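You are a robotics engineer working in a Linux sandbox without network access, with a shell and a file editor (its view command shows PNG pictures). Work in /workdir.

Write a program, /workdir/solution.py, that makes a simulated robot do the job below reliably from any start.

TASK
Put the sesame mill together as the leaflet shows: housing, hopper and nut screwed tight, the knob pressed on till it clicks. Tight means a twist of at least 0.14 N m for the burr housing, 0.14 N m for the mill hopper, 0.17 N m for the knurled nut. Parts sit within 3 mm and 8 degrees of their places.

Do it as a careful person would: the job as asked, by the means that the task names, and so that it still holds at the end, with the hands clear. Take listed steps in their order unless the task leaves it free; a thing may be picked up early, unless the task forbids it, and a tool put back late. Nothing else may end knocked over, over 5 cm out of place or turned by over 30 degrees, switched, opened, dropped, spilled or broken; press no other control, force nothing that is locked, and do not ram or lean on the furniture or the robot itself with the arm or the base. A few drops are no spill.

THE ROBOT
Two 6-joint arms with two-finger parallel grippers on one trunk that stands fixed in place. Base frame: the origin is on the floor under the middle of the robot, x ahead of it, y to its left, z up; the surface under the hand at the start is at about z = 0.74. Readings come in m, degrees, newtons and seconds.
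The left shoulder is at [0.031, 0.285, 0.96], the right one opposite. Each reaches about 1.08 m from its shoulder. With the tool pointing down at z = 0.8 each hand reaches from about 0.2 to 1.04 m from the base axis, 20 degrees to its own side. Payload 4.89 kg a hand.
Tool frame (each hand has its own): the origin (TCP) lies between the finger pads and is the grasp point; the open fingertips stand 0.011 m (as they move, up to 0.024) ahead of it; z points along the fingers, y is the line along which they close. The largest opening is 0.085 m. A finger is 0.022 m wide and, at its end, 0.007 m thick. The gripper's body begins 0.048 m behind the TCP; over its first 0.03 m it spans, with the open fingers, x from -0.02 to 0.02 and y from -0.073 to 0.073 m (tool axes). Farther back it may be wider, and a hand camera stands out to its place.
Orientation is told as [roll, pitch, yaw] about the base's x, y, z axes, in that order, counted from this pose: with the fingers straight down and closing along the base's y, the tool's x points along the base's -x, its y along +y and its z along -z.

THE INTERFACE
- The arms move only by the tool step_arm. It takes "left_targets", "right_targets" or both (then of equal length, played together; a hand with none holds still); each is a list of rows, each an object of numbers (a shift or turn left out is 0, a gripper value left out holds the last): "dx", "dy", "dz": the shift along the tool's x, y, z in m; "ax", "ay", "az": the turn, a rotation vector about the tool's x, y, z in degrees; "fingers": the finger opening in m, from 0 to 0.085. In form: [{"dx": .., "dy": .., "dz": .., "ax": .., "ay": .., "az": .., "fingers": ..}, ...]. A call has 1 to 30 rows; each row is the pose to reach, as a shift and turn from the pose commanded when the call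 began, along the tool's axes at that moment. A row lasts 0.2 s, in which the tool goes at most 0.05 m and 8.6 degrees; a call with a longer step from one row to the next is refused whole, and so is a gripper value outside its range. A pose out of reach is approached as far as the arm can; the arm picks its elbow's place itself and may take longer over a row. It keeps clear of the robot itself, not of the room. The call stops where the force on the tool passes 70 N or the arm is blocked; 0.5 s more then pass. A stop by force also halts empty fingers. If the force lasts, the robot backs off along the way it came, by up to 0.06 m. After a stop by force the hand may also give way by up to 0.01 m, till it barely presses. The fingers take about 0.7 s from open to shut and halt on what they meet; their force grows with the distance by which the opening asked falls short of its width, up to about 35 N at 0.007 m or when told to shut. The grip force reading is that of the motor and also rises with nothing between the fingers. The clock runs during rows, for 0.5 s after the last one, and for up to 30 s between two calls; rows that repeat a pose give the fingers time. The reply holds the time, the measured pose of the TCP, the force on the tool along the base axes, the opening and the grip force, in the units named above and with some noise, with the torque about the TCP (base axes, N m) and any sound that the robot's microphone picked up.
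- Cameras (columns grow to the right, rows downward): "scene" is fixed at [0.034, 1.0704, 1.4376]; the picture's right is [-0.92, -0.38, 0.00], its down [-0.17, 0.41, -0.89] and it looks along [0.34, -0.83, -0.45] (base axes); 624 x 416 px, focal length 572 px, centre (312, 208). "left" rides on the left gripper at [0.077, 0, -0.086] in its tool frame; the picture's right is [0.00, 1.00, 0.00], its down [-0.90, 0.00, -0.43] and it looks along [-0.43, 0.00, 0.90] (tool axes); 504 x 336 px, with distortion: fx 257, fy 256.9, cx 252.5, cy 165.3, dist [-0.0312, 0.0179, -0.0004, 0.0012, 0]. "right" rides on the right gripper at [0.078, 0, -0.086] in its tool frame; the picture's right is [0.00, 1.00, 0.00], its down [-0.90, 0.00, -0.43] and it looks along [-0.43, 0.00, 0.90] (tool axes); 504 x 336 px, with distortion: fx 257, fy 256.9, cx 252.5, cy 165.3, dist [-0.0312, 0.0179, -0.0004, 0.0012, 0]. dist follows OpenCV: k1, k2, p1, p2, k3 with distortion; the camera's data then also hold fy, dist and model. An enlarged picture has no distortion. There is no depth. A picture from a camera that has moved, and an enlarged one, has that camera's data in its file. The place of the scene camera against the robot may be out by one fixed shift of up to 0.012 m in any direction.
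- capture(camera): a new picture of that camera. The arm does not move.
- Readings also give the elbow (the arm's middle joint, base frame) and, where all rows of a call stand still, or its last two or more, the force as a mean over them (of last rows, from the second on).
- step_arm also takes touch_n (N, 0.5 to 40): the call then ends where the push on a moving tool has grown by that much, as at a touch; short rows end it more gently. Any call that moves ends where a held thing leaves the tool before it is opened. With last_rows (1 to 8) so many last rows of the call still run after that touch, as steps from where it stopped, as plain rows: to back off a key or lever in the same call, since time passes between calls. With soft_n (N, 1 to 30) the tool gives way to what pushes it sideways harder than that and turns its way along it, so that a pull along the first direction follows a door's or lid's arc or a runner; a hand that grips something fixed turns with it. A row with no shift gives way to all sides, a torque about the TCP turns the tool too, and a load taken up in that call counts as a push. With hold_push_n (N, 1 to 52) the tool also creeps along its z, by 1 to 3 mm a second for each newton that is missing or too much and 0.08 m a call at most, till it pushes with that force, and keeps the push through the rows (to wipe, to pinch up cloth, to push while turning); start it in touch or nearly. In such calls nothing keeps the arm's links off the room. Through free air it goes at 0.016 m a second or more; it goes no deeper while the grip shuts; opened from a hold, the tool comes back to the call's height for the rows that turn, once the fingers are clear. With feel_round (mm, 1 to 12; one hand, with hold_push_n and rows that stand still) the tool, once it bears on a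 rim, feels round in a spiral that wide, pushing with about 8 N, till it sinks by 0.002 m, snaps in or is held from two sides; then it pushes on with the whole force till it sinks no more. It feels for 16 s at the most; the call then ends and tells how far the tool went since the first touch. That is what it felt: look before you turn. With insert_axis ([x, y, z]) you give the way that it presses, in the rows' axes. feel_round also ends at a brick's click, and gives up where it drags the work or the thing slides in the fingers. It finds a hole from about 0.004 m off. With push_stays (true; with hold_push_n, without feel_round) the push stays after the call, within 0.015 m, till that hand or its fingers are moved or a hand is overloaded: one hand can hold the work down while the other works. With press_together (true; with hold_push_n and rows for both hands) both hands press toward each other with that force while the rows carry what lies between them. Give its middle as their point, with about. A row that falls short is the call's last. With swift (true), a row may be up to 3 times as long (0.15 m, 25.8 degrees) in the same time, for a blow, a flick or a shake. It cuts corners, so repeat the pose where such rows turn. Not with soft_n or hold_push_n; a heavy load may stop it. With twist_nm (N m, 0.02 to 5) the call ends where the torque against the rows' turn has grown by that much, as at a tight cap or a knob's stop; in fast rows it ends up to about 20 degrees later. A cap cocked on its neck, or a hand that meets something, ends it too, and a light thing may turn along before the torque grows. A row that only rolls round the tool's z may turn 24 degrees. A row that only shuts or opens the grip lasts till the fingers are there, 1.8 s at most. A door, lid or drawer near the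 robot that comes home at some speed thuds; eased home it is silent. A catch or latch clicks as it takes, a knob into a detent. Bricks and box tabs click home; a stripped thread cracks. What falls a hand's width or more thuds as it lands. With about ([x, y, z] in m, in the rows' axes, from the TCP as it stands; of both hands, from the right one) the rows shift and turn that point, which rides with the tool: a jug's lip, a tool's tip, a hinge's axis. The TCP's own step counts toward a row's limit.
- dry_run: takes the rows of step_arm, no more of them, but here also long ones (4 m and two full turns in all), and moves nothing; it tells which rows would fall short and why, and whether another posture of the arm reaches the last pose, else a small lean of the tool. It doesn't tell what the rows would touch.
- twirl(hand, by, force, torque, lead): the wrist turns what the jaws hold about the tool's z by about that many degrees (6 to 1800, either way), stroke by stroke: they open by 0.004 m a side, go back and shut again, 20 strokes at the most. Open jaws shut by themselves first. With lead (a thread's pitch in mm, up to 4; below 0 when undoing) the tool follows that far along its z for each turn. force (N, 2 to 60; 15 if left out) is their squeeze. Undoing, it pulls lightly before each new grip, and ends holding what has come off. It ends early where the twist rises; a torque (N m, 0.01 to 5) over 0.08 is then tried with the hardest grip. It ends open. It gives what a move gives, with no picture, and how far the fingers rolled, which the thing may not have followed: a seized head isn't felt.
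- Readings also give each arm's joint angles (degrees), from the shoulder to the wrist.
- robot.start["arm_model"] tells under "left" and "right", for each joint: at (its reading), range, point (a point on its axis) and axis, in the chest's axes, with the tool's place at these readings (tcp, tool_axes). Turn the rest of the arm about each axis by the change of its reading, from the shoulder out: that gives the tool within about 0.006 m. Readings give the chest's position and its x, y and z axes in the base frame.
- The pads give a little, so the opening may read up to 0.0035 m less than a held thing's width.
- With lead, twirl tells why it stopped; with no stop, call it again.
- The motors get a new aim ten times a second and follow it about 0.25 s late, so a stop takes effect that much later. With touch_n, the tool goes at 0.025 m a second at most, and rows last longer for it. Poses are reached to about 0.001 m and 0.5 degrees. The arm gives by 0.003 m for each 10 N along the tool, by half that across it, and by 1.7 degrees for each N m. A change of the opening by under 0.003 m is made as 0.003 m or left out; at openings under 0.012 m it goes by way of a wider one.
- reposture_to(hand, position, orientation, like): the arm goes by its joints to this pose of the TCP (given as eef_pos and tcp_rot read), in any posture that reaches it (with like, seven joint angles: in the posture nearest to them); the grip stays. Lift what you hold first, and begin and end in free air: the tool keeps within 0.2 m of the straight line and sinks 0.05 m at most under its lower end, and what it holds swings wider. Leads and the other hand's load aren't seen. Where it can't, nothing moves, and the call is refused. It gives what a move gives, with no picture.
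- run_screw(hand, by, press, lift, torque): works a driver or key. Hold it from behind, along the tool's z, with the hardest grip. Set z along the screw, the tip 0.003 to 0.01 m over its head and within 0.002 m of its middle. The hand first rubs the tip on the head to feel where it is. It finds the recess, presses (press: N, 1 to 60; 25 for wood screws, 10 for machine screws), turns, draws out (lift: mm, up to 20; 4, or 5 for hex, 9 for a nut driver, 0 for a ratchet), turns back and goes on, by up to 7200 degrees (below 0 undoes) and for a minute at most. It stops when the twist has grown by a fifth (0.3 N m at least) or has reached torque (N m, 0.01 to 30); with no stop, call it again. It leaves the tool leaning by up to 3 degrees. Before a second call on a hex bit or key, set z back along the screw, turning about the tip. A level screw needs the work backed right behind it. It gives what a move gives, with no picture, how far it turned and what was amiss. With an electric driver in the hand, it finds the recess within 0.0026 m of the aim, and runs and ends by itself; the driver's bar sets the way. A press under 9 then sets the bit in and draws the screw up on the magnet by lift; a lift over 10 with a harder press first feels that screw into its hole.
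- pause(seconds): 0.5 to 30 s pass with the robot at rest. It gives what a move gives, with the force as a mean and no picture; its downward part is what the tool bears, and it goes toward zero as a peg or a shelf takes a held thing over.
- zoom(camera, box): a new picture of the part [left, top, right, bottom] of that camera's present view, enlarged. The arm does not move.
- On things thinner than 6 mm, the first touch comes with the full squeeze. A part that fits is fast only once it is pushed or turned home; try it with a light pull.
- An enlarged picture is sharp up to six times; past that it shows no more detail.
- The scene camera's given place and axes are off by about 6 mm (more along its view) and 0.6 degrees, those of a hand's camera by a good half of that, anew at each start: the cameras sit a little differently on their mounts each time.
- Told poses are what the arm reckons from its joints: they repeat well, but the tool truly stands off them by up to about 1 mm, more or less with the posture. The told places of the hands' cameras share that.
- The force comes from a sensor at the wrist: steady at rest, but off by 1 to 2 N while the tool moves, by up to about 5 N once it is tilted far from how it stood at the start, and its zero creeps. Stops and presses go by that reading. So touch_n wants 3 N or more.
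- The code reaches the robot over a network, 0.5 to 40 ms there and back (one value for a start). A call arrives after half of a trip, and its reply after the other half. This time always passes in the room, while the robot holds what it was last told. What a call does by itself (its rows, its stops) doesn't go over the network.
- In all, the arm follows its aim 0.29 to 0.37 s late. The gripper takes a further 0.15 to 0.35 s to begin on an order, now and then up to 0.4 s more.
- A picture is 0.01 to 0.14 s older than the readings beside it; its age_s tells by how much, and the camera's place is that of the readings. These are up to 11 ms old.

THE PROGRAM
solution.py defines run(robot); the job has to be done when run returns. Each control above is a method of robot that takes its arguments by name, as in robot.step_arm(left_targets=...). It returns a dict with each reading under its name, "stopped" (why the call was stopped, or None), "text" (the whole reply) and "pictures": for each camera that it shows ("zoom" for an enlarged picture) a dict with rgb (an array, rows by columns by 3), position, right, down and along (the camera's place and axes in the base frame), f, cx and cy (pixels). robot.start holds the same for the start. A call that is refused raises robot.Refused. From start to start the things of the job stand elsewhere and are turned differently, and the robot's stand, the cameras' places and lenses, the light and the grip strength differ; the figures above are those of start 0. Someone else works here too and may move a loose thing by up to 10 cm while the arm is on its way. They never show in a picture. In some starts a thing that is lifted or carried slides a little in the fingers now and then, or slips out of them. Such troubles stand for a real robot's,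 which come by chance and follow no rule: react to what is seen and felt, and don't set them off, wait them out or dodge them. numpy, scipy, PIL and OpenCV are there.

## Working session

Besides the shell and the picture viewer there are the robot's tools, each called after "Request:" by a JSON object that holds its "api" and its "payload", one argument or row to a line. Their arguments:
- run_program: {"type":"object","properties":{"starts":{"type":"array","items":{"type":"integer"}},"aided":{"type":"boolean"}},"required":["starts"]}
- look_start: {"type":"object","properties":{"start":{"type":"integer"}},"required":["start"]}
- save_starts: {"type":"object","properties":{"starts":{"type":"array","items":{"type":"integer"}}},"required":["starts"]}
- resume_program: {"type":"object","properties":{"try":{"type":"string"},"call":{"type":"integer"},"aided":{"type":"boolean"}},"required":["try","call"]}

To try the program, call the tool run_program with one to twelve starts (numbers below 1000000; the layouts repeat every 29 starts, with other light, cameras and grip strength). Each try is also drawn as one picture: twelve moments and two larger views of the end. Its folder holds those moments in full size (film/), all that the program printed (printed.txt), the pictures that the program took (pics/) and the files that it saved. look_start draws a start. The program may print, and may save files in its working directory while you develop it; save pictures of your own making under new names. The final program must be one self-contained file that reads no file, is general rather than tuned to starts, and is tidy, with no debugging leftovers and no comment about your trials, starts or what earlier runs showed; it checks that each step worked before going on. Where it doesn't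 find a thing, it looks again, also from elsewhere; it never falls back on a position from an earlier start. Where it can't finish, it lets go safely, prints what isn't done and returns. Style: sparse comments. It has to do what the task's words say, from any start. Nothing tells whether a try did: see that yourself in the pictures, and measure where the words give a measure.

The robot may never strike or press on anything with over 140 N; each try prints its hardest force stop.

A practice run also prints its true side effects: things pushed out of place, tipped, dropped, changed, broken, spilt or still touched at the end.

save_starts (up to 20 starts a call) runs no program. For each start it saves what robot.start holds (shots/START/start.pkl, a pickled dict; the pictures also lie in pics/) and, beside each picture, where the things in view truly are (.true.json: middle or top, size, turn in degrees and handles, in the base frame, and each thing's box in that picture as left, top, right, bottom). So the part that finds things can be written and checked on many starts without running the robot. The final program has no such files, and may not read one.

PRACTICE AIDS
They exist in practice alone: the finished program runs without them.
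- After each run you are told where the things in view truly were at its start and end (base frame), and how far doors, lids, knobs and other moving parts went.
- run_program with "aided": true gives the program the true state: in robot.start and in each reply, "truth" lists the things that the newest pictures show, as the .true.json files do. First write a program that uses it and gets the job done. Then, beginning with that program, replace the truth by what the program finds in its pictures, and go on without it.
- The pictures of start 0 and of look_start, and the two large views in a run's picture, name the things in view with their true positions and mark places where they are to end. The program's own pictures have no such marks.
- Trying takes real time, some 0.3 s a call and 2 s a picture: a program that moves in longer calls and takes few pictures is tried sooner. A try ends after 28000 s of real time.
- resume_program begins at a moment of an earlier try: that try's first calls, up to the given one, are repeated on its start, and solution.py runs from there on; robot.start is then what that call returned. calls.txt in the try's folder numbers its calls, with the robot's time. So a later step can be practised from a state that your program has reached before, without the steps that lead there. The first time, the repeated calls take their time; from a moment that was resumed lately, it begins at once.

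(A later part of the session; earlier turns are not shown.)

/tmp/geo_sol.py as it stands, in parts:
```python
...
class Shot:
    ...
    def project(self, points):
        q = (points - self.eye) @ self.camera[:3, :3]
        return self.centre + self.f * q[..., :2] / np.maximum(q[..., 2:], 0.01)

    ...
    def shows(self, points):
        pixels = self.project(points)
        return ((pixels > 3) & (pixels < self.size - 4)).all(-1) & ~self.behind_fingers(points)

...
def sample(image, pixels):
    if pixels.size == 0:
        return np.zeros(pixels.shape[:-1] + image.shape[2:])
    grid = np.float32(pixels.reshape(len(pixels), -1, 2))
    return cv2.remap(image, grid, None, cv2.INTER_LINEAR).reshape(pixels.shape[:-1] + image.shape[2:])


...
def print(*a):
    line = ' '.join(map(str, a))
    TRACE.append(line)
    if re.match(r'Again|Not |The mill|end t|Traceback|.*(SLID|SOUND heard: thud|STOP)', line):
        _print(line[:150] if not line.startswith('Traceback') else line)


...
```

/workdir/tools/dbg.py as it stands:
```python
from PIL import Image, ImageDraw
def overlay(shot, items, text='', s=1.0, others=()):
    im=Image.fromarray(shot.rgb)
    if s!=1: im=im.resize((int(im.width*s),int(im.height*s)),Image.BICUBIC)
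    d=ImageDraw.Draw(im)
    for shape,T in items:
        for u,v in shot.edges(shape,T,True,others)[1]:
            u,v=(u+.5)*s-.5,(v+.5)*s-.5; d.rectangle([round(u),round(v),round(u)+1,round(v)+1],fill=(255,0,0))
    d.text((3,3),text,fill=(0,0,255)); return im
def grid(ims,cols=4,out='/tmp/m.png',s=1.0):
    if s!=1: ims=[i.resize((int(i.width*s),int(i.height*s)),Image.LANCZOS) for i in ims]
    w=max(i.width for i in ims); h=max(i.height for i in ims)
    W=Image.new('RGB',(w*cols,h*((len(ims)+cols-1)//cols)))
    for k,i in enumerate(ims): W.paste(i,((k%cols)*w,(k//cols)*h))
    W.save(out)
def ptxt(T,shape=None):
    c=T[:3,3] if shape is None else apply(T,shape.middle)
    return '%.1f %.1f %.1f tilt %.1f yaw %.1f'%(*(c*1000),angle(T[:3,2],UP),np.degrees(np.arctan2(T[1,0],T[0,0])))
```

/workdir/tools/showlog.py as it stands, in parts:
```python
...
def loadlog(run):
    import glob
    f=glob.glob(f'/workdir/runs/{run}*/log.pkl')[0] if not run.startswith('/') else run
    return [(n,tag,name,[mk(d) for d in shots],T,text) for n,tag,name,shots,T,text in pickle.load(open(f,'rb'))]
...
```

```bash
cd /workdir; sed -n 266,520p src/job.py
```

```text
        poses = [fit(shape, T, [shot], [1.5, 1.5, 0.1, 0.3, 1, 3], True, others, frame=T[:3, :3]) for T in tried[:4]]
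        quality, self.parts['crank'] = best_of((match(shape, T, [shot], True, others), T) for T in poses)
        note('crank', 'crank', [shot], self.parts['crank'], 'match %.2f' % quality)  # DEV

    def place_of(self, name):
        """Where the part's foot comes to rest."""
        if name == 'knob':
            return apply(self.parts['crank'], np.array([PIN, 0, 0.0035]))
        return self.seat(name)[:3, 3]

    def tool_yaw(self, hand):
        """A yaw for the tool at which the held part fits its mate; the crank is to point to the hand that will hold it."""
        name, grip = hand.part, yaw_of(pose(axes=DOWN) @ hand.held)
        if name == 'nut':
            return yaw_of(self.parts['crank'])
        wanted = wrap(self.crank_heading() - grip) if name == 'crank' else 110 if name in THREADS else 0
        if name in MATES:
            mate, period = MATES[name]
            return wanted + wrap(yaw_of(self.parts[mate]) - grip - wanted, period)
        return wanted

    def crank_heading(self):
        side = -1 if 'nut' in self.parts and self.parts['nut'][1, 3] > 0.15 else 1
        return side * np.interp(self.axis[0], [0.66, 0.8], [95, 135])

    def sight(self, hand):
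        """Brings the camera over the part's place, with the part beside it, and measures both."""
        name = hand.part
        for attempt in range(3):
            height = self.top() + points_of(name, hand.held)[:, 2].max() + 0.018
            views = (pose(np.r_[self.place_of(name)[:2], height], facing(self.tool_yaw(hand) + turn)) @ pose((-0.058, 0, 0))
                     for turn in (0, 60, -60, 90, -90, 120, -120, 180))
            view = next((view for view in views if self.clear(hand, view)), None)
            if view is None:
                raise Failure(f'the {hand.name} arm does not reach the mill')
            self.travel(hand, view)
            if self.measure_mill(hand):
                break
            self.find_mill(hand)
        else:
            raise Failure('the mill was not found')
        if name in ('cone', 'sleeve', 'lid', 'crank', 'nut'):
            self.measure_shaft(hand)
        if 'crank' in self.mill:
            self.measure_crank(hand)
        self.inspect(hand)

    def bring(self, hand):
        """Lowers the held part on to its place, or as near as the shaft's tip lets the hand come."""
        name = hand.part
        start = THREADS[name][1] * MM if name in THREADS else 0
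        for attempt in range(3):
            self.sight(hand)
            place = self.place_of(name)
            lean = self.parts['shaft'][:3, 2] * [0.1, 0.1, 0] * (name in ('cone', 'sleeve', 'lid', 'crank', 'nut')) if 'shaft' in self.mill else 0
            goal = pose(place, spin(UP, self.tool_yaw(hand) + yaw_of(pose(axes=DOWN) @ hand.held))) @ inv(hand.held)
            entry = 0.016 if name == 'knob' else self.top() - place[2]
            palm = self.top() + 0.0015 - (goal[2, 3] + 0.048)
            above = shifted(goal, lean + UP * (entry + 0.005))
            self.travel(hand, above)
            hand.settle(above)
            path = [shifted(goal, lean + UP * (entry - 0.012))] * int(entry > 0.02)
            touched = hand.follow(path + [shifted(goal, lean * (name == 'nut') + UP * max(palm, start - 0.005))], touch_n=5, rest=1)
            left = hand.now[2, 3] - goal[2, 3]
            print('[%d] lowered' % COUNT[0], name, 'left %.1f' % (left / MM), 'palm %.1f' % (palm / MM), bool(touched), hand.force)  # DEV
            if left < max(palm, start) + 0.0022 and (touched or palm > -0.003):
                return
            hand.follow([above], pace=0.5)
        raise Failure(f'the {name} does not go into its place')

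    def confirm(self, hand, name):
        """Looks whether a part that was let go over its seat has sunk on to it."""
        shape, others, released = SHAPES[name], self.others(name), self.parts[name]
        seat = self.seat(name, yaw_of(released))
        shot = hand.shoot(middle_of(name, seat), shape.reach + 0.012)
        poses = [fit(shape, shifted(seat, UP * up * MM), [shot], [0.2, 0.2, 3, 0.3, 0.3, 3], True, others, (1, 0.6, 0.3)) for up in (0, 2, 4, 6, 8)]
        quality, T = best_of((match(shape, T, [shot], True, others), T) for T in poses)
        note('check', name, [shot], T, 'match %.2f up %.1f' % (quality, (T[2, 3] - seat[2, 3]) / MM))  # DEV
        if T[2, 3] - seat[2, 3] > 0.0025 and quality > 0.25:
            self.parts[name] = T
            raise Failure(f'the {name} has not sunk to its seat')

    def done(self, name):
        self.parts[name] = pose(self.place_of(name), spin(UP, yaw_of(self.parts[name])))
        self.mill.append(name)

    def set_in(self, name):
        hand = self.fetch(name)
        self.bring(hand)
        if name == 'crank':
            hand.follow([turned(shifted(hand.aim, UP * 0.0005), self.axis, wrap(self.crank_heading() - yaw_of(hand.load)))], pace=0.5)
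        self.let_go(hand)
        if name in ('cone', 'ring'):
            self.confirm(hand, name)
        self.done(name)

    def screw_on(self, name):
        """Screws housing or hopper home; the push keeps the cup from turning along."""
        hand = self.fetch(name)
        self.bring(hand)
        snapshot(self, name + '_on')  # DEV
        self.mill.append(name)
        seat = self.parts[name] = self.seat(name)
        centre, total, tight = hand.load[:2, 3], 0, False
        while total < 900 and not tight:
            if wrap(hand.yaw + 110, 400) < 15 or hand.load[2, 3] < seat[2, 3] - 0.005:
                self.regrip(hand, np.r_[centre, max(hand.load[2, 3], seat[2, 3])], 0, 110)
            push = 10 if total < 400 else 15 if total < 600 else 19
            hand.push(push)
            stopped, gain = hand.roll(hand.yaw + 110, pace=0.7 if total < 400 else 0.38, hold_push_n=push, twist_nm=np.clip(0.18 - hand.torque[2], 0.08, 0.3))
            total += max(gain, 10)
            if stopped:
                hand.push(push)
                total += hand.roll(9, pace=0.13, hold_push_n=push, rest=1)[1]
            # fingers that have slid far down would hold the part below as well
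            tight = hand.torque[2] > 0.19 and total > 490 and -0.008 < hand.load[2, 3] - seat[2, 3] < 0.003
            print('[%d] stroke' % COUNT[0], round(total), stopped, 'foot %.1f' % ((hand.load[2, 3] - self.seat(name)[2, 3]) / MM), hand.force, hand.torque, hand.opening)  # DEV
        self.let_go(hand)
        self.parts[name] = seat
        if not tight:
            raise Failure(f'the {name} is not screwed tight')

    def screw_nut(self):
        """Screws the nut home while the other hand's fingers stand either side of the crank's arm."""
        hand = self.fetch('nut')
        helper = self.other(hand)
        self.bring(hand)
        snapshot(self, 'nut_on')  # DEV
        self.mill.append('nut')
        self.parts['nut'] = self.seat('nut')
        middle = yaw_of(self.parts['crank'])
        fork = backed(self.seat('crank', middle) @ pose((0.057, 0, 0), facing(180, 52)), 0.014)
        self.travel(helper, backed(fork, 0.05), 0.04)
        try:
            helper.follow([fork], touch_n=4)
            helper.grip(0.016)
            seat, (pitch, start), total, stopped = self.place_of('nut'), THREADS['nut'], 0, False
            first = next(a for a in range(75, 0, -5) if hand.links.slack(pose(hand.now[:3, 3], facing(middle + a))) > 6 or a == 5)
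            while total < 2800 and not (stopped and total > 1900):
                if wrap(hand.yaw - middle + 75, 400) < 15:
                    self.regrip(hand, seat + UP * max(start - pitch * total / 360, 0) * MM, middle, middle + first)
                stopped, gain = hand.roll(wrap(hand.yaw - middle) + 75, twist_nm=np.clip(0.2 - hand.torque[2], 0.1, 0.3))
                total += max(gain, 15)
                print('[%d] stroke' % COUNT[0], round(total), stopped, 'foot %.1f' % ((hand.load[2, 3] - self.seat('nut')[2, 3]) / MM), hand.force, hand.torque, hand.opening)  # DEV
            twists = []
            # the pads slip on the knurl at about twice the twist asked for; short strokes keep the nut between them
            for yaw in (first, -15, first - 30):
                self.regrip(hand, seat, middle, middle + yaw)
                for _ in range(3):
                    hand.roll(12, pace=0.15, rest=1)
                    twists.append(hand.torque[2])
            print('[%d] twists' % COUNT[0], np.array(twists))  # DEV
            self.let_go(hand)
        finally:
            helper.grip(0.04)
            helper.follow([backed(fork, 0.05)], pace=0.5)
        self.parts['nut'] = self.seat('nut')
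        self.park(helper)
        if max(twists) < 0.2:
            raise Failure('the nut is not screwed tight')

    def press_knob(self):
        """Sets the knob on the crank's pin and presses on its top with both fingertips till it clicks."""
        hand = self.fetch('knob')
        hand.snapped = False
        self.bring(hand)
        snapshot(self, 'knob_on')  # DEV
        self.let_go(hand)
        self.mill.append('knob')
        hand.grip(0.013)
        above = pose(np.r_[self.parts['knob'][:2, 3], hand.aim[2, 3]], facing(yaw_of(self.parts['crank']) - 90 * np.sign(self.parts['crank'][1, 0])))
        hand.follow([above], rest=1)
        hand.settle(above)
        touched = hand.follow([shifted(above, -UP * 0.016)], touch_n=4)
        for force in (14, 24, 34, 44):
            if touched and not hand.snapped:
                hand.push(force, 5)
                print('[%d] press' % COUNT[0], force, hand.force, ptxt(hand.now @ pose(axes=DOWN)), hand.snapped)  # DEV
        hand.ease()
        hand.follow([above], pace=0.5)
        if not hand.snapped:
            raise Failure('the knob did not click')

    def free_hands(self):
        """Puts back what is held; a part that is on the mill is only let go."""
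        for hand in self.hands:
            try:
                if hand.part in self.mill:
                    self.let_go(hand)
                elif hand.part:
                    self.set_down(hand, self.origins[hand.part])
            except Dropped:
                hand.part = None

    def draw_near(self):
        """Brings a cup that stands at the edge of the arms' reach a little nearer."""
        if min(hand.links.slack(pose(self.axis + UP * 0.19, DOWN)) for hand in self.hands) < 15:
            self.set_down(self.fetch('cup'), shifted(self.origins['cup'], -0.04 * unit(self.origins['cup'][:3, 3] * [1, 1, 0])))
            self.parts['cup'] = pose((*self.axis[:2], self.table))

    def prepare(self):
        for attempt in range(3):
            self.find(['cup'])
            if 'cup' not in self.parts:
                break
            try:
                for hand in self.hands:
                    if not hand.misfit.any():
                        self.calibrate(hand)
                self.find(ORDER)
                return self.draw_near()
            except Failure as trouble:
                print(f'Again: {trouble}.')
                del self.parts['cup']
        raise Failure('the cup was not found')

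    def fit_part(self, name):
        step = {'housing': self.screw_on, 'hopper': self.screw_on, 'nut': lambda _: self.screw_nut(), 'knob': lambda _: self.press_knob()}.get(name, self.set_in)
        for attempt in range(6):
            try:
                return step(name)
            except Failure as trouble:
                if isinstance(trouble, Dropped):
                    for hand in self.hands:
                        hand.part = None
                self.free_hands()
                if name in self.mill or attempt == 5:
                    raise
                if attempt == 2:
                    self.parts.pop(name, None)
                print(f'Again: {trouble}.')


def run(robot):
    job = Job(robot)
    left = list(ORDER)
    left = resume(job, left)  # DEV
    try:
        job.prepare = (lambda: None) if job.boards else job.prepare  # DEV
        job.prepare()
        del job.prepare  # DEV
        while left:
            snapshot(job, 'pre_' + left[0])  # DEV
            job.fit_part(left[0])
            left.pop(0)
        print('The mill is put together.')
    except (Failure, robot.Refused) as trouble:
        print(f'Not finished: {trouble}. Not done: {", ".join(left)}.')
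    for hand in job.hands:
        try:
            job.park(hand)
        except (Failure, robot.Refused) as trouble:
            print(f'Not parked: {trouble}.')
```

```bash
cd /workdir; ls runs/034_start13; grep -n "snapshot" runs/034_start13/trace.txt; sed -n '/snapshot pre_crank/,$p' runs/034_start13/trace.txt | cut -c1-220
```

```text
calls.txt
film
film.png
log.pkl
pics
printed.txt
solution.py
state_hopper_on.pkl
state_housing_on.pkl
state_pre_cone.pkl
state_pre_crank.pkl
state_pre_hopper.pkl
state_pre_housing.pkl
state_pre_lid.pkl
state_pre_nut.pkl
state_pre_ring.pkl
state_pre_shaft.pkl
state_pre_sleeve.pkl
trace.txt
16:[80] snapshot pre_housing t=154
22:[100] snapshot housing_on t=187
26:[122] snapshot pre_shaft t=226
32:[143] snapshot pre_cone t=255
40:[166] snapshot pre_ring t=286
47:[188] snapshot pre_sleeve t=321
54:[210] snapshot pre_hopper t=352
60:[230] snapshot hopper_on t=390
64:[252] snapshot pre_lid t=429
71:[274] snapshot pre_crank t=458
78:[296] snapshot pre_nut t=497
[274] snapshot pre_crank t=458
[278] locate crank (701.6 -170.9 759.6 t0.0>-149 y-99.4) match 0.74 0.75 free (701.9 -171.0 759.7 t2.1>174 y-99.7)
[283] gripped crank 0.0188 merit 15.9 (701.2 -170.4 785.7 t0.1>80 y-99.6)
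[287] mill lid (684.4 75.7 844.8 t0.0>112 y89.9) match 0.82
[288] shaft tip (684.4 76.2 780.4 t0.0>-16 y-29.6) match 0.48
[289] held crank (683.2 134.5 906.8 t0.0>-80 y91.0) kept match 0.72 (0.4 0.5 -26.1 t0.1>-1 y0.2) -> (0.5 0.6 -26.0 t0.1>-3 y0.1)
[293] lowered crank left -0.3 palm -49.2 True [0.9 0.2 1.1]
[296] snapshot pre_nut t=497
[300] locate nut (658.9 -182.9 749.7 t0.0>140 y-0.0) match 0.81 0.72 free (659.1 -183.1 749.7 t1.3>121 y-0.0)
[307] gripped nut 0.024 merit 18.0 (659.2 -182.9 776.9 t0.4>90 y0.3)
[308] STOP stopped in row 3 (right hand): the held thing left the tool; the commanded pose is now the measured one
Again: the nut slipped out.
[330] glance nut (649.4 -194.3 751.0 t9.7>-120 y-0.3) nut 0.39
[332] glance nut (687.7 447.5 749.9 t2.4>159 y0.0) nut 0.06
[334] glance nut (983.7 -515.3 741.3 t6.3>95 y0.0) nut 0.05
[352] glance nut (642.4 -191.4 744.9 t5.8>95 y-0.1) nut 0.40
[357] locate nut (649.4 -193.4 744.7 t9.5>-158 y-0.2) match 0.35 0.36 free (649.4 -193.4 744.7 t9.5>-158 y-0.2)
stand up 13.795998774233128 (650.7 -193.7 774.6 t5.7>3 y15.3) (648.1 -193.9 750.2 t0.0>0 y0.0) (654.0 -192.4 779.4 t15.0>15 y15.0)
[364] gripped nut 0.0256 merit 13.8 (651.4 -194.0 775.9 t6.0>6 y15.2)
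[367] held nut (645.3 -195.5 773.8 t6.5>13 y-0.1) SLID match 0.33 (1.4 0.5 -31.2 t15.4>-179 y-15.5) -> (-2.8 0.0 -28.5 t9.0>-179 y-15.2)
[375] locate nut (649.0 -189.2 744.8 t14.4>-126 y-0.5) match 0.30 0.40 free (649.0 -189.2 744.8 t14.4>-126 y-0.5)
Again: the nut is not where it was.
[397] glance nut (643.6 -196.1 751.4 t13.5>12 y-0.3) nut 0.40
[399] glance nut (687.3 447.6 750.5 t1.0>-119 y-0.1) nut 0.06
[401] glance nut (830.4 -514.5 741.2 t5.2>106 y0.0) nut 0.06
[419] glance nut (642.2 -189.3 745.4 t5.9>67 y-0.1) nut 0.40
[424] locate nut (650.0 -189.9 744.2 t14.4>-140 y-0.5) match 0.34 0.37 free (650.0 -189.9 744.2 t14.4>-140 y-0.5)
stand up 14.19638374157505 (648.6 -190.3 774.1 t1.4>110 y45.3) (648.4 -191.2 750.2 t0.0>0 y0.0) (652.8 -186.9 779.4 t15.0>45 y45.0)
[431] SOUND heard: thud
[431] gripped nut 0.0236 merit 14.4 (648.9 -190.8 775.0 t1.4>105 y45.2)
[432] SOUND heard: thud
[434] held nut (650.1 -190.5 776.0 t15.6>-134 y-1.2) SLID match 0.25 (1.8 0.5 -30.8 t15.1>180 y-45.9) -> (2.3 0.4 -24.9 t30.9>-180 y-49.1)
[442] locate nut (647.9 -191.7 744.3 t8.9>-125 y-0.3) match 0.28 0.37 free (647.9 -191.7 744.3 t8.9>-125 y-0.3)
Again: the nut is not where it was.
[464] glance nut (648.5 -193.2 746.2 t5.8>-120 y-0.1) nut 0.40
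[466] glance nut (687.2 446.9 750.2 t3.1>82 y0.1) nut 0.06
[467] glance nut (683.1 285.7 748.8 t10.4>-12 y0.3) nut 0.10
[485] glance nut (642.4 -193.3 749.3 t4.1>128 y0.0) nut 0.39
[503] glance nut (647.6 -192.9 748.6 t5.1>-105 y-0.1) nut 0.36
[505] glance nut (689.6 447.0 750.7 t9.8>148 y0.4) nut 0.06
Again: the nut was not found.
[527] glance nut (648.1 -194.1 747.3 t3.0>-137 y-0.0) nut 0.38
[529] glance nut (687.8 447.7 750.4 t2.0>159 y0.0) nut 0.07
[530] glance nut (682.2 285.7 748.8 t13.5>-28 y0.5) nut 0.11
[548] glance nut (642.4 -193.4 749.2 t3.9>127 y0.0) nut 0.40
[566] glance nut (647.7 -193.4 748.4 t3.5>-94 y-0.0) nut 0.36
[568] glance nut (689.5 447.5 750.8 t8.4>149 y0.4) nut 0.06
[569] glance nut (686.5 283.3 748.6 t1.8>-142 y-0.0) nut 0.15
Again: the nut was not found.
[591] glance nut (648.9 -193.2 747.1 t7.5>-125 y-0.2) nut 0.41
[593] glance nut (687.9 448.4 750.5 t2.5>-156 y-0.1) nut 0.06
[594] glance nut (676.8 284.6 749.5 t5.7>-156 y-0.1) nut 0.09
[599] locate nut (647.8 -192.4 743.9 t7.1>-131 y-0.0) match 0.27 0.33 free (647.8 -192.4 743.9 t7.1>-131 y-0.0)
Not finished: the nut is not where it was. Not done: nut, knob.
end t=884 calls=600
```

```bash
cd /workdir; for k in 15 18 8; do echo == $k; sed -n '/snapshot pre_nut/,$p' runs/034_start$k/trace.txt | cut -c1-200 | grep -v "stroke" ; grep stroke runs/034_start$k/trace.txt | tail -4 | cut -c1-200; done
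```

```text
== 15
[307] snapshot pre_nut t=523
[311] locate nut (377.9 -336.1 748.5 t0.0>-168 y-0.0) match 0.84 0.68 free (378.0 -336.0 748.5 t0.7>-156 y-0.0)
[318] gripped nut 0.0241 merit 15.8 (378.2 -336.4 775.3 t0.4>63 y0.0)
[321] mill lid (415.2 23.1 843.9 t0.0>96 y-60.4) match 0.68
[322] shaft tip (415.1 24.4 779.4 t0.0>-5 y-23.7) match 0.50
[323] crank crank (415.3 23.9 863.6 t4.4>97 y95.2) match 0.68
[324] held nut (410.4 81.7 902.2 t0.1>28 y94.5) kept match 0.70 (-0.2 0.5 -26.8 t0.4>-117 y-0.0) -> (-0.2 0.4 -26.8 t0.5>-123 y-0.2)
[328] lowered nut left 5.7 palm -61.8 True [-1.2  0.1  0.8]
[328] snapshot nut_on t=552
[414] twists [0.16 0.24 0.19 0.18 0.25 0.19 0.13 0.25 0.22]
[419] snapshot pre_knob t=718
[424] locate knob (407.2 -143.1 750.8 t81.6>-161 y-171.2) match 0.76 0.79 free (407.2 -143.1 750.8 t81.6>-161 y-171.2)
stand up 15.338849270445232 (384.5 -150.9 778.8 t23.6>-161 y18.9) (393.2 -147.9 740.2 t0.0>0 y180.0) (417.3 -147.9 768.1 t58.0>-0 y0.0)
[431] gripped knob 0.0235 merit 16.0 (384.9 -151.4 778.5 t23.4>-161 y19.1)
[434] held knob (393.3 -148.0 760.3 t1.0>-65 y-179.3) kept match 0.73 (10.9 0.5 -34.8 t58.2>180 y179.9) -> (10.7 0.8 -34.9 t58.1>-179 y-179.0)
[442] locate knob (392.1 -148.0 740.0 t0.0>-120 y-0.0) match 0.80 0.79 free (392.1 -148.0 740.0 t0.1>-131 y-0.0)
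[449] gripped knob 0.0235 merit 18.0 (392.3 -148.9 776.3 t0.3>109 y0.1)
[452] mill lid (413.3 23.6 843.9 t0.0>163 y-60.4) match 0.70
[453] crank crank (413.3 23.5 863.7 t1.0>-95 y92.9) match 0.74
[454] held knob (468.0 91.9 909.7 t0.1>-27 y-0.1) kept match 0.76 (-0.3 1.0 -36.3 t0.3>-72 y-0.1) -> (-0.2 0.4 -36.2 t0.3>-71 y-0.1)
[458] lowered knob left -1.2 palm -59.1 True [-1.6 -1.3  1.8]
[458] snapshot knob_on t=778
[466] press 14 [-1.8  0.7 12.6] (411.0 92.3 917.9 t0.4>-132 y2.8) False
[467] SOUND heard: snap
[467] press 24 [-2.   2.6 23.6] (411.0 94.1 916.7 t0.8>-137 y2.8) True
[469] STOP stopped in row 1 (right hand): the held thing left the tool; the commanded pose is now the measured one
The mill is put together.
end t=798 calls=470
[384] stroke 2026 False foot 0.8 [-1.4 -1.8  0. ] [-0.26 -0.33  0.01] 0.0235
[388] stroke 2176 False foot 0.6 [-1.7  0.1  0. ] [-0.03 -0.21  0.04] 0.0241
[392] stroke 2325 False foot 0.5 [-2.2  0.5  0. ] [-0.05 -0.21  0.08] 0.0235
[396] stroke 2441 True foot -0.3 [ 0.1 -0.2  0.3] [ 0.02 -0.24 -0.16] 0.0241
== 18
[290] snapshot pre_nut t=511
[294] locate nut (570.0 -325.0 749.8 t0.0>153 y-0.0) match 0.84 0.72 free (570.2 -325.1 749.7 t0.8>145 y-0.0)
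[301] gripped nut 0.0237 merit 18.0 (570.2 -324.7 777.4 t0.0>0 y-0.2)
[305] mill lid (624.7 -78.7 844.5 t0.0>119 y-179.9) match 0.70
[306] shaft tip (624.5 -77.7 780.0 t0.0>-150 y33.5) match 0.48
[307] crank crank (624.6 -78.3 864.3 t5.0>93 y94.4) match 0.68
[308] held nut (621.3 -21.9 906.0 t0.3>68 y94.8) kept match 0.71 (-0.2 -0.3 -27.6 t0.0>153 y0.2) -> (-0.1 0.0 -27.5 t0.0>12 y0.2)
[312] lowered nut left 6.2 palm -62.5 True [-0.3  0.4  1.2]
[312] snapshot nut_on t=546
[398] twists [0.26 0.22 0.37 0.27 0.21 0.34 0.31 0.18 0.29]
[403] snapshot pre_knob t=723
[408] locate knob (690.2 -207.1 751.4 t84.1>179 y167.5) match 0.82 0.80 free (690.2 -207.1 751.4 t84.1>179 y167.5)
stand up 17.34865171804149 (664.9 -206.6 778.3 t26.1>179 y-1.1) (701.2 -191.8 740.8 t0.0>0 y90.0) (701.2 -215.9 768.7 t58.0>-90 y-90.0)
[415] gripped knob 0.0237 merit 18.0 (665.6 -207.0 778.0 t25.7>179 y-1.3)
[418] held knob (701.9 -191.6 760.4 t0.5>145 y90.1) kept match 0.79 (10.6 0.4 -34.6 t58.4>-180 y-179.6) -> (10.7 0.3 -34.5 t58.4>-179 y-179.2)
[426] locate knob (701.4 -190.9 741.5 t0.0>24 y-0.0) match 0.80 0.76 free (701.2 -191.3 741.6 t1.2>50 y-0.0)
[433] gripped knob 0.0237 merit 18.0 (701.0 -190.8 777.1 t0.4>-34 y-0.0)
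[436] mill lid (621.4 -77.5 844.5 t0.0>123 y-179.9) match 0.63
[437] crank crank (621.2 -77.1 864.3 t2.2>-95 y92.2) match 0.71
[438] held knob (677.7 -10.4 910.4 t0.2>143 y-0.1) kept match 0.78 (0.6 -0.3 -35.6 t0.4>146 y-0.0) -> (0.5 -0.0 -35.7 t0.4>143 y-0.1)
[442] lowered knob left -2.1 palm -59.9 True [-0.2 -1.4  1.9]
[442] snapshot knob_on t=789
[450] press 14 [-1.   1.4 14. ] (618.8 -8.2 917.6 t0.4>-144 y2.0) False
[451] SOUND heard: snap
[451] press 24 [-0.2  3.9 22.4] (619.3 -6.7 916.0 t0.9>-106 y2.1) True
The mill is put together.
end t=809 calls=454
[368] stroke 2025 False foot 0.8 [-0.6  0.8  0.4] [-0.07 -0.05  0.  ] 0.0241
[372] stroke 2175 False foot 0.6 [-2.5  0.8  0.6] [0.06 0.07 0.03] 0.0237
[376] stroke 2325 False foot 0.2 [-3.2  0.4  0.4] [ 0.04 -0.03  0.13] 0.0241
[380] stroke 2437 True foot -0.5 [ 1.5  1.3 -0.1] [-0.05 -0.03 -0.14] 0.0237
== 8
[335] snapshot pre_nut t=564
[340] locate nut (776.3 -205.1 747.2 t0.0>-177 y-0.0) match 0.76 0.68 free (776.5 -205.1 747.2 t0.6>154 y-0.0)
[347] gripped nut 0.0236 merit 18.0 (776.4 -205.3 774.7 t0.0>0 y-0.1)
[351] mill lid (815.1 26.3 842.2 t0.0>142 y149.2) match 0.63
[352] shaft tip (813.5 27.4 777.7 t0.0>116 y-37.4) match 0.58
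[353] crank crank (813.3 27.6 861.9 t0.6>-41 y-44.9) match 0.66
[354] held nut (773.7 68.0 902.3 t0.8>-71 y135.1) SLID match 0.68 (-0.1 0.2 -27.5 t0.0>-177 y0.1) -> (1.1 -0.1 -28.1 t0.8>164 y0.1)
[359] lowered nut left 5.5 palm -63.1 True [-0.8  0.  -0.3]
[359] snapshot nut_on t=607
Not finished: the left arm finds no clear way. Not done: nut, knob.
end t=616 calls=362
[155] stroke 539 True foot 0.3 [-1.5  1.  14.8] [0.01 0.06 0.27] 0.0576
[272] stroke 220 False foot 3.6 [-3.1 -3.5  8.5] [-0.02  0.03  0.06] 0.0576
[278] stroke 441 False foot 1.4 [-2.  -1.1  8.5] [-0.05  0.02  0.05] 0.058
[286] stroke 535 True foot 0.7 [-2.8 -2.  14.4] [0.01 0.11 0.31] 0.0576
```

View /workdir/runs/034_start13/film.png

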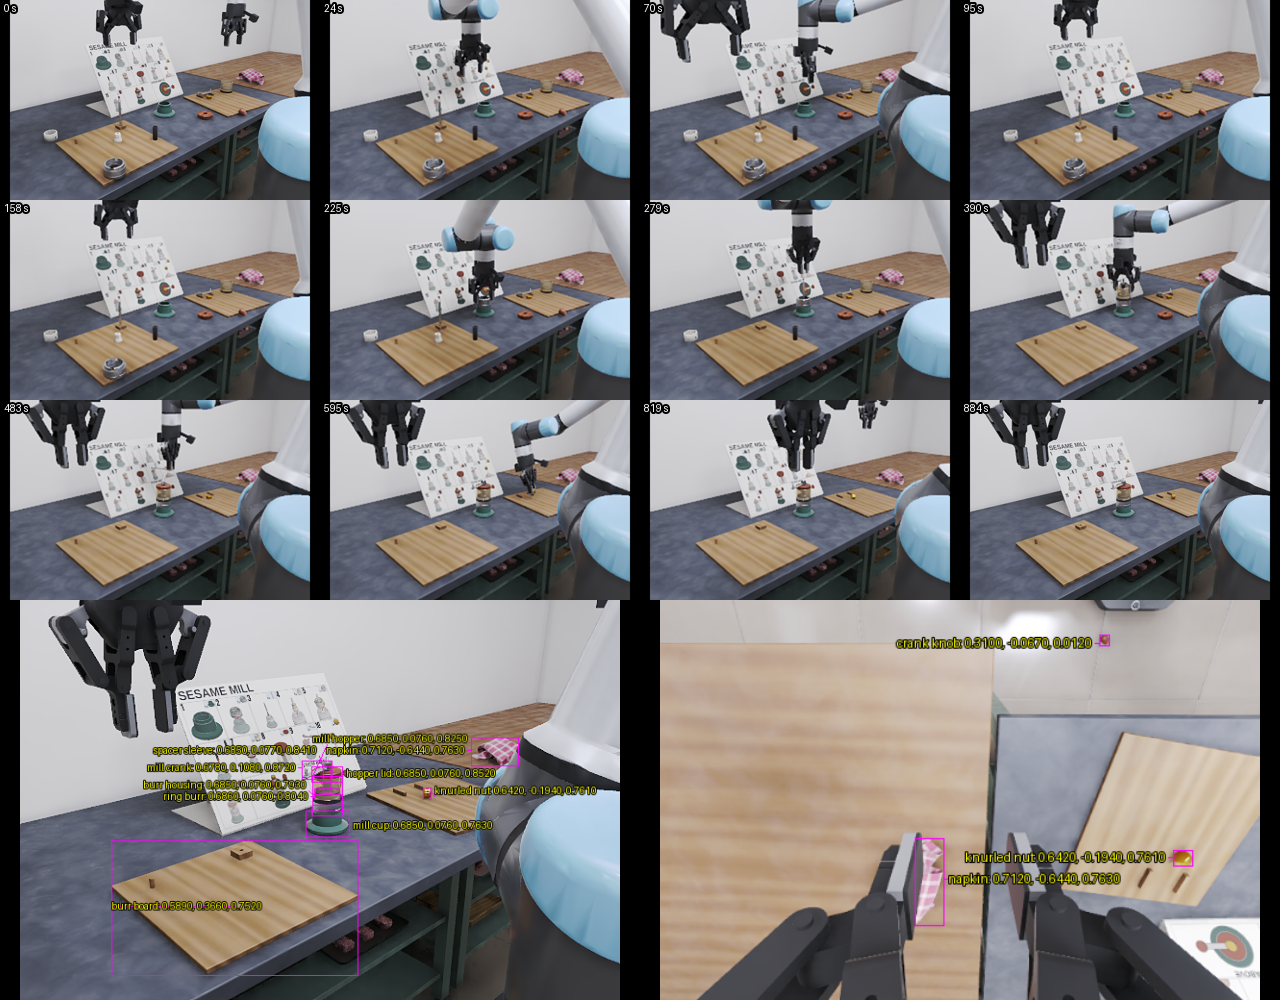

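```bash
cd /workdir; cat tools/showlog.py; sed -n '300,312p;425,436p' runs/034_start13/calls.txt | cut -c1-260; sed -n 1,16p runs/034_start13/trace.txt | cut -c1-160; grep -n "glance\|thud" runs/034_start13/trace.txt | head -30 | cut -c1-150
```

```text
import sys,pickle
src=''.join(open(f'/workdir/src/{p}.py').read() for p in ['kin','shapes','vision'])
exec(src); exec(open('/workdir/tools/dbg.py').read())
def mk(d):
    s=Shot.__new__(Shot); s.__dict__.update(d); s.cache={}; return s
def loadlog(run):
    import glob
    f=glob.glob(f'/workdir/runs/{run}*/log.pkl')[0] if not run.startswith('/') else run
    return [(n,tag,name,[mk(d) for d in shots],T,text) for n,tag,name,shots,T,text in pickle.load(open(f,'rb'))]
if __name__=='__main__':
    import argparse,re
    a=argparse.ArgumentParser(); a.add_argument('run',nargs='+'); a.add_argument('-k',default=''); a.add_argument('-c',type=int,default=3); a.add_argument('-s',type=float,default=1); a.add_argument('-n',action='store_true')
    a=a.parse_args(); ims=[]
    for run in a.run:
      for n,tag,name,shots,T,text in loadlog(run):
        lab=f'{n} {tag} {name}'
        if re.search(a.k,lab):
            for s in shots: ims.append(overlay(s,[(SHAPES[name],T)] if name in SHAPES and T is not None and not a.n else [],run[-7:]+' '+lab+' '+text[:12]))
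    print(len(ims)); grid(ims,a.c,s=a.s)
300 505.7 s zoom
301 507.7 s step_arm
302 508.7 s step_arm
303 509.7 s step_arm
304 511.3 s step_arm
305 512.3 s step_arm
306 513.3 s step_arm
307 515.3 s step_arm
308 516.6 s step_arm
309 520.3 s step_arm
310 520.3 s capture
311 522.3 s step_arm
312 522.3 s capture
425 672.6 s step_arm
426 673.6 s step_arm
427 674.6 s step_arm
428 676.2 s step_arm
429 677.2 s step_arm
430 678.1 s step_arm
431 679.5 s step_arm
432 680.7 s step_arm
433 683.4 s step_arm
434 683.4 s zoom
435 684.5 s step_arm
436 685.8 s step_arm
[14] glance cup (690.3 74.3 730.4 t0.9>145 y0.1) cup 0.68
calibrate left 6 [ -1.7   -2.84  -9.75  -1.47   4.77   8.28 680.65  75.03 787.16] 0.207
calibrate right 6 [ -0.84  -1.71  -0.45  -8.42  -1.53  -4.37 679.87  75.17 785.24] 0.183
boards [[0.59, 0.367, -1.5], [0.603, -0.225, -9.0]] leaflet (792.5 42.5 741.2 t0.0>0 y1.5)
[64] glance lid (549.9 -17.0 740.5 t0.3>155 y-150.1) lid 0.80 hopper 0.43 knob 0.43
[66] glance cone (606.7 348.7 753.9 t2.4>-80 y0.0) cone 0.59 crank 0.44 knob 0.30
[68] glance ring (780.3 494.1 738.7 t3.0>-96 y-0.0) ring 0.78 housing 0.36 hopper 0.35
[70] glance crank (702.8 -172.0 758.8 t3.7>109 y-100.3) crank 0.77 cone 0.49 knob 0.30
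[72] glance sleeve (536.5 256.8 741.7 t0.8>-82 y0.0) sleeve 0.72 cone 0.46 shaft 0.31
[73] glance nut (660.0 -184.0 751.1 t1.2>160 y0.0) nut 0.73 knob 0.61 ring 0.24
[74] glance housing (471.0 451.4 751.3 t0.9>-79 y-0.0) housing 0.71 hopper 0.59 ring 0.52
[75] glance hopper (669.2 -334.6 749.8 t0.5>103 y0.0) hopper 0.73 knob 0.47 lid 0.46
[77] glance knob (450.5 -141.7 749.6 t50.5>8 y14.8) knob 0.74 sleeve 0.32 ring 0.32
[78] glance shaft (526.9 245.9 750.1 t1.6>128 y0.0) shaft 0.31 ring 0.14 hopper 0.06
[80] glance knob (665.6 285.5 758.6 t81.3>-1 y-0.0) knob 0.52 shaft 0.51 nut 0.20
[80] snapshot pre_housing t=154
1:[14] glance cup (690.3 74.3 730.4 t0.9>145 y0.1) cup 0.68
5:[64] glance lid (549.9 -17.0 740.5 t0.3>155 y-150.1) lid 0.80 hopper 0.43 knob 0.43
6:[66] glance cone (606.7 348.7 753.9 t2.4>-80 y0.0) cone 0.59 crank 0.44 knob 0.30
7:[68] glance ring (780.3 494.1 738.7 t3.0>-96 y-0.0) ring 0.78 housing 0.36 hopper 0.35
8:[70] glance crank (702.8 -172.0 758.8 t3.7>109 y-100.3) crank 0.77 cone 0.49 knob 0.30
9:[72] glance sleeve (536.5 256.8 741.7 t0.8>-82 y0.0) sleeve 0.72 cone 0.46 shaft 0.31
10:[73] glance nut (660.0 -184.0 751.1 t1.2>160 y0.0) nut 0.73 knob 0.61 ring 0.24
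11:[74] glance housing (471.0 451.4 751.3 t0.9>-79 y-0.0) housing 0.71 hopper 0.59 ring 0.52
12:[75] glance hopper (669.2 -334.6 749.8 t0.5>103 y0.0) hopper 0.73 knob 0.47 lid 0.46
13:[77] glance knob (450.5 -141.7 749.6 t50.5>8 y14.8) knob 0.74 sleeve 0.32 ring 0.32
14:[78] glance shaft (526.9 245.9 750.1 t1.6>128 y0.0) shaft 0.31 ring 0.14 hopper 0.06
15:[80] glance knob (665.6 285.5 758.6 t81.3>-1 y-0.0) knob 0.52 shaft 0.51 nut 0.20
83:[330] glance nut (649.4 -194.3 751.0 t9.7>-120 y-0.3) nut 0.39
84:[332] glance nut (687.7 447.5 749.9 t2.4>159 y0.0) nut 0.06
85:[334] glance nut (983.7 -515.3 741.3 t6.3>95 y0.0) nut 0.05
86:[352] glance nut (642.4 -191.4 744.9 t5.8>95 y-0.1) nut 0.40
93:[397] glance nut (643.6 -196.1 751.4 t13.5>12 y-0.3) nut 0.40
94:[399] glance nut (687.3 447.6 750.5 t1.0>-119 y-0.1) nut 0.06
95:[401] glance nut (830.4 -514.5 741.2 t5.2>106 y0.0) nut 0.06
96:[419] glance nut (642.2 -189.3 745.4 t5.9>67 y-0.1) nut 0.40
99:[431] SOUND heard: thud
101:[432] SOUND heard: thud
105:[464] glance nut (648.5 -193.2 746.2 t5.8>-120 y-0.1) nut 0.40
106:[466] glance nut (687.2 446.9 750.2 t3.1>82 y0.1) nut 0.06
107:[467] glance nut (683.1 285.7 748.8 t10.4>-12 y0.3) nut 0.10
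108:[485] glance nut (642.4 -193.3 749.3 t4.1>128 y0.0) nut 0.39
109:[503] glance nut (647.6 -192.9 748.6 t5.1>-105 y-0.1) nut 0.36
110:[505] glance nut (689.6 447.0 750.7 t9.8>148 y0.4) nut 0.06
112:[527] glance nut (648.1 -194.1 747.3 t3.0>-137 y-0.0) nut 0.38
113:[529] glance nut (687.8 447.7 750.4 t2.0>159 y0.0) nut 0.07
```

```bash
cd /workdir; cat tools/dbg.py; cat > /tmp/a.py <<'E'
import sys; sys.path.insert(0,'/workdir/tools')
from showlog import *
L=loadlog('034_start13')
ims=[]
p=np.array([0.44,-0.14,0.75])
for n,tag,name,shots,T,text in L:
    if tag=='survey':
        ok=[s for s in shots if s.shows(p[None])[0]]
        s=min(ok,key=lambda s:np.linalg.norm(s.eye-p))
        g=np.stack(np.meshgrid(np.arange(0.68,0.25,-0.001),np.arange(0.05,-0.3,-0.001),[0.745],indexing='ij'),-1)[:,:,0]
        im=sample(s.rgb,s.project(g)).copy()
        cv2.putText(im,str(n),(5,20),0,0.6,(255,255,0),2)
        ims.append(im)
print(len(ims))
grid(ims[:8],4,s=1)
E
python /tmp/a.py
```

```text
from PIL import Image, ImageDraw
def overlay(shot, items, text='', s=1.0, others=()):
    im=Image.fromarray(shot.rgb)
    if s!=1: im=im.resize((int(im.width*s),int(im.height*s)),Image.BICUBIC)
    d=ImageDraw.Draw(im)
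    for shape,T in items:
        for u,v in shot.edges(shape,T,True,others)[1]:
            u,v=(u+.5)*s-.5,(v+.5)*s-.5; d.rectangle([round(u),round(v),round(u)+1,round(v)+1],fill=(255,0,0))
    d.text((3,3),text,fill=(0,0,255)); return im
def grid(ims,cols=4,out='/tmp/m.png',s=1.0):
    if s!=1: ims=[i.resize((int(i.width*s),int(i.height*s)),Image.LANCZOS) for i in ims]
    w=max(i.width for i in ims); h=max(i.height for i in ims)
    W=Image.new('RGB',(w*cols,h*((len(ims)+cols-1)//cols)))
    for k,i in enumerate(ims): W.paste(i,((k%cols)*w,(k//cols)*h))
    W.save(out)
def ptxt(T,shape=None):
    c=T[:3,3] if shape is None else apply(T,shape.middle)
    return '%.1f %.1f %.1f tilt %.1f yaw %.1f'%(*(c*1000),angle(T[:3,2],UP),np.degrees(np.arctan2(T[1,0],T[0,0])))
13Traceback (most recent call last):
  File "/tmp/a.py", line 15, in <module>
    grid(ims[:8],4,s=1)
    ~~~~^^^^^^^^^^^^^^^
  File "<string>", line 12, in grid
  File "<string>", line 12, in <genexpr>
AttributeError: 'numpy.ndarray' object has no attribute 'width'
```

View /tmp/m.png

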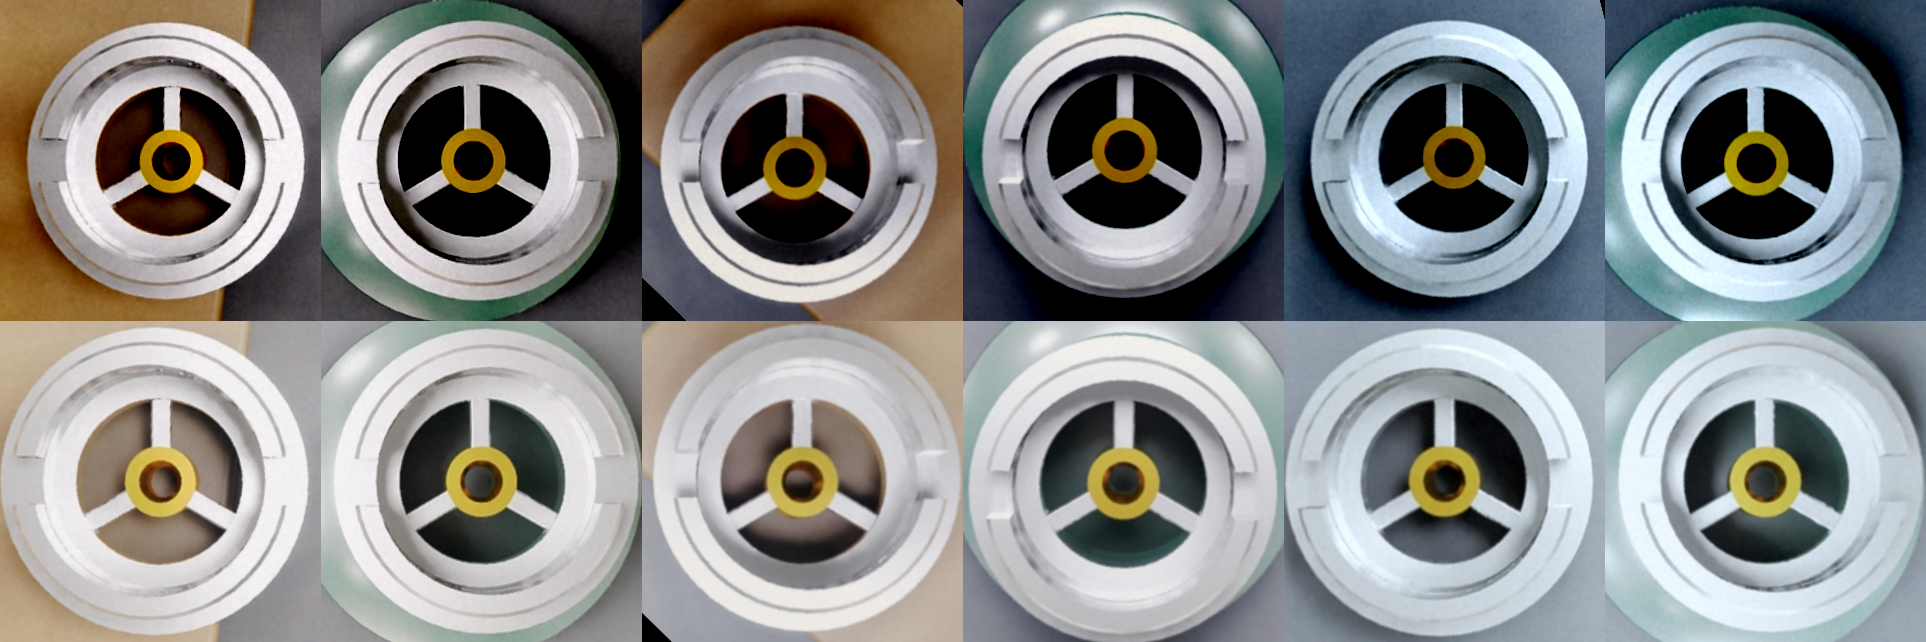

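```bash
cd /workdir; sed -i 's/ims.append(im)/ims.append(Image.fromarray(im))/' /tmp/a.py; python /tmp/a.py
```

```text
13
```

View /tmp/m.png

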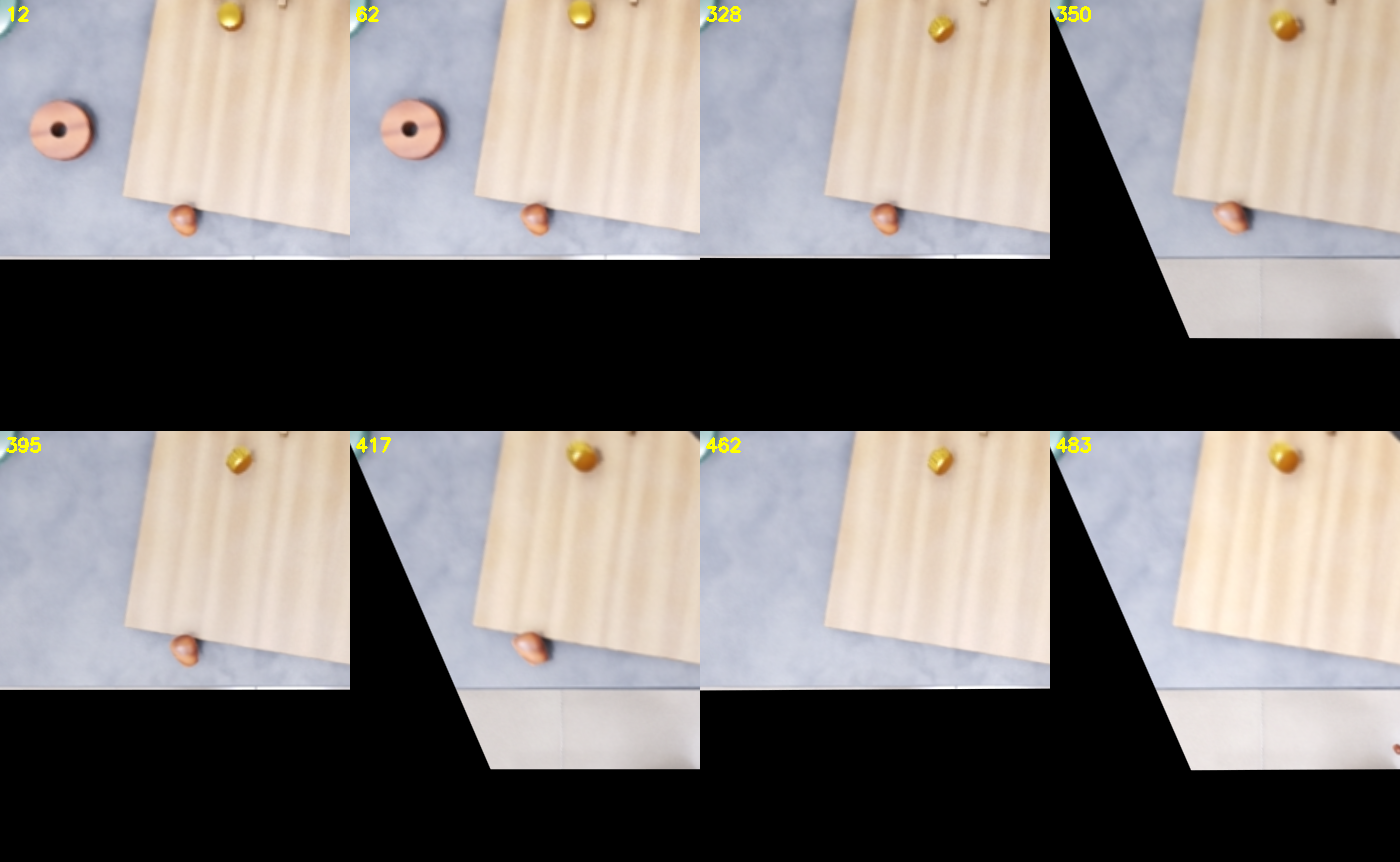

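```bash
cd /workdir; sed -n '/snapshot pre_lid/,/snapshot pre_nut/p' runs/034_start8/trace.txt | cut -c1-200; python tools/showlog.py 034_start8 -k '^3[2-5][0-9] ' -c 3 -s 0.8; grep -c SLID runs/03[24]*/trace.txt runs/032*/printed.txt
```

```text
[289] snapshot pre_lid t=488
[293] locate lid (638.1 -194.5 746.9 t21.1>175 y150.1) match 0.83 0.80 free (638.1 -194.5 746.9 t21.1>175 y150.1)
[300] gripped lid 0.0576 merit 18.0 (628.5 -193.3 773.4 t21.4>175 y2.5)
[303] mill hopper (814.7 26.2 799.1 t0.0>-101 y-0.0) match 0.65
[304] shaft tip (814.4 26.0 777.7 t0.0>42 y-26.7) match 0.54
[305] held lid (842.6 -24.3 904.1 t0.6>-127 y89.7) kept match 0.76 (-0.7 -0.2 -28.2 t0.3>-35 y149.6) -> (-0.5 -0.1 -28.0 t0.4>-40 y149.5)
[309] lowered lid left 0.0 palm -31.5 True [-0.5  0.6  1. ]
[311] snapshot pre_crank t=521
[315] locate crank (869.7 -196.1 757.0 t0.0>-153 y-94.2) match 0.75 0.73 free (870.0 -196.1 757.0 t1.7>-175 y-94.4)
[322] gripped crank 0.0189 merit 18.0 (869.9 -195.9 784.2 t0.6>116 y-94.6)
[326] mill lid (815.4 26.3 842.2 t0.0>142 y149.2) match 0.66
[327] shaft tip (814.8 26.1 777.7 t0.0>20 y-25.5) match 0.55
[328] held crank (763.3 53.9 901.5 t0.8>153 y152.6) kept match 0.73 (-0.0 -0.3 -27.3 t0.6>31 y0.4) -> (0.2 -0.2 -27.1 t0.6>28 y-0.2)
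[332] lowered crank left -0.3 palm -50.3 True [-1.1  0.3  0.2]
[335] snapshot pre_nut t=564
9
runs/034_start13/trace.txt:4
runs/034_start15/trace.txt:1
runs/034_start18/trace.txt:3
runs/034_start8/trace.txt:4
runs/032_start0/printed.txt:0
runs/032_start13/printed.txt:2
runs/032_start15/printed.txt:0
runs/032_start18/printed.txt:0
```

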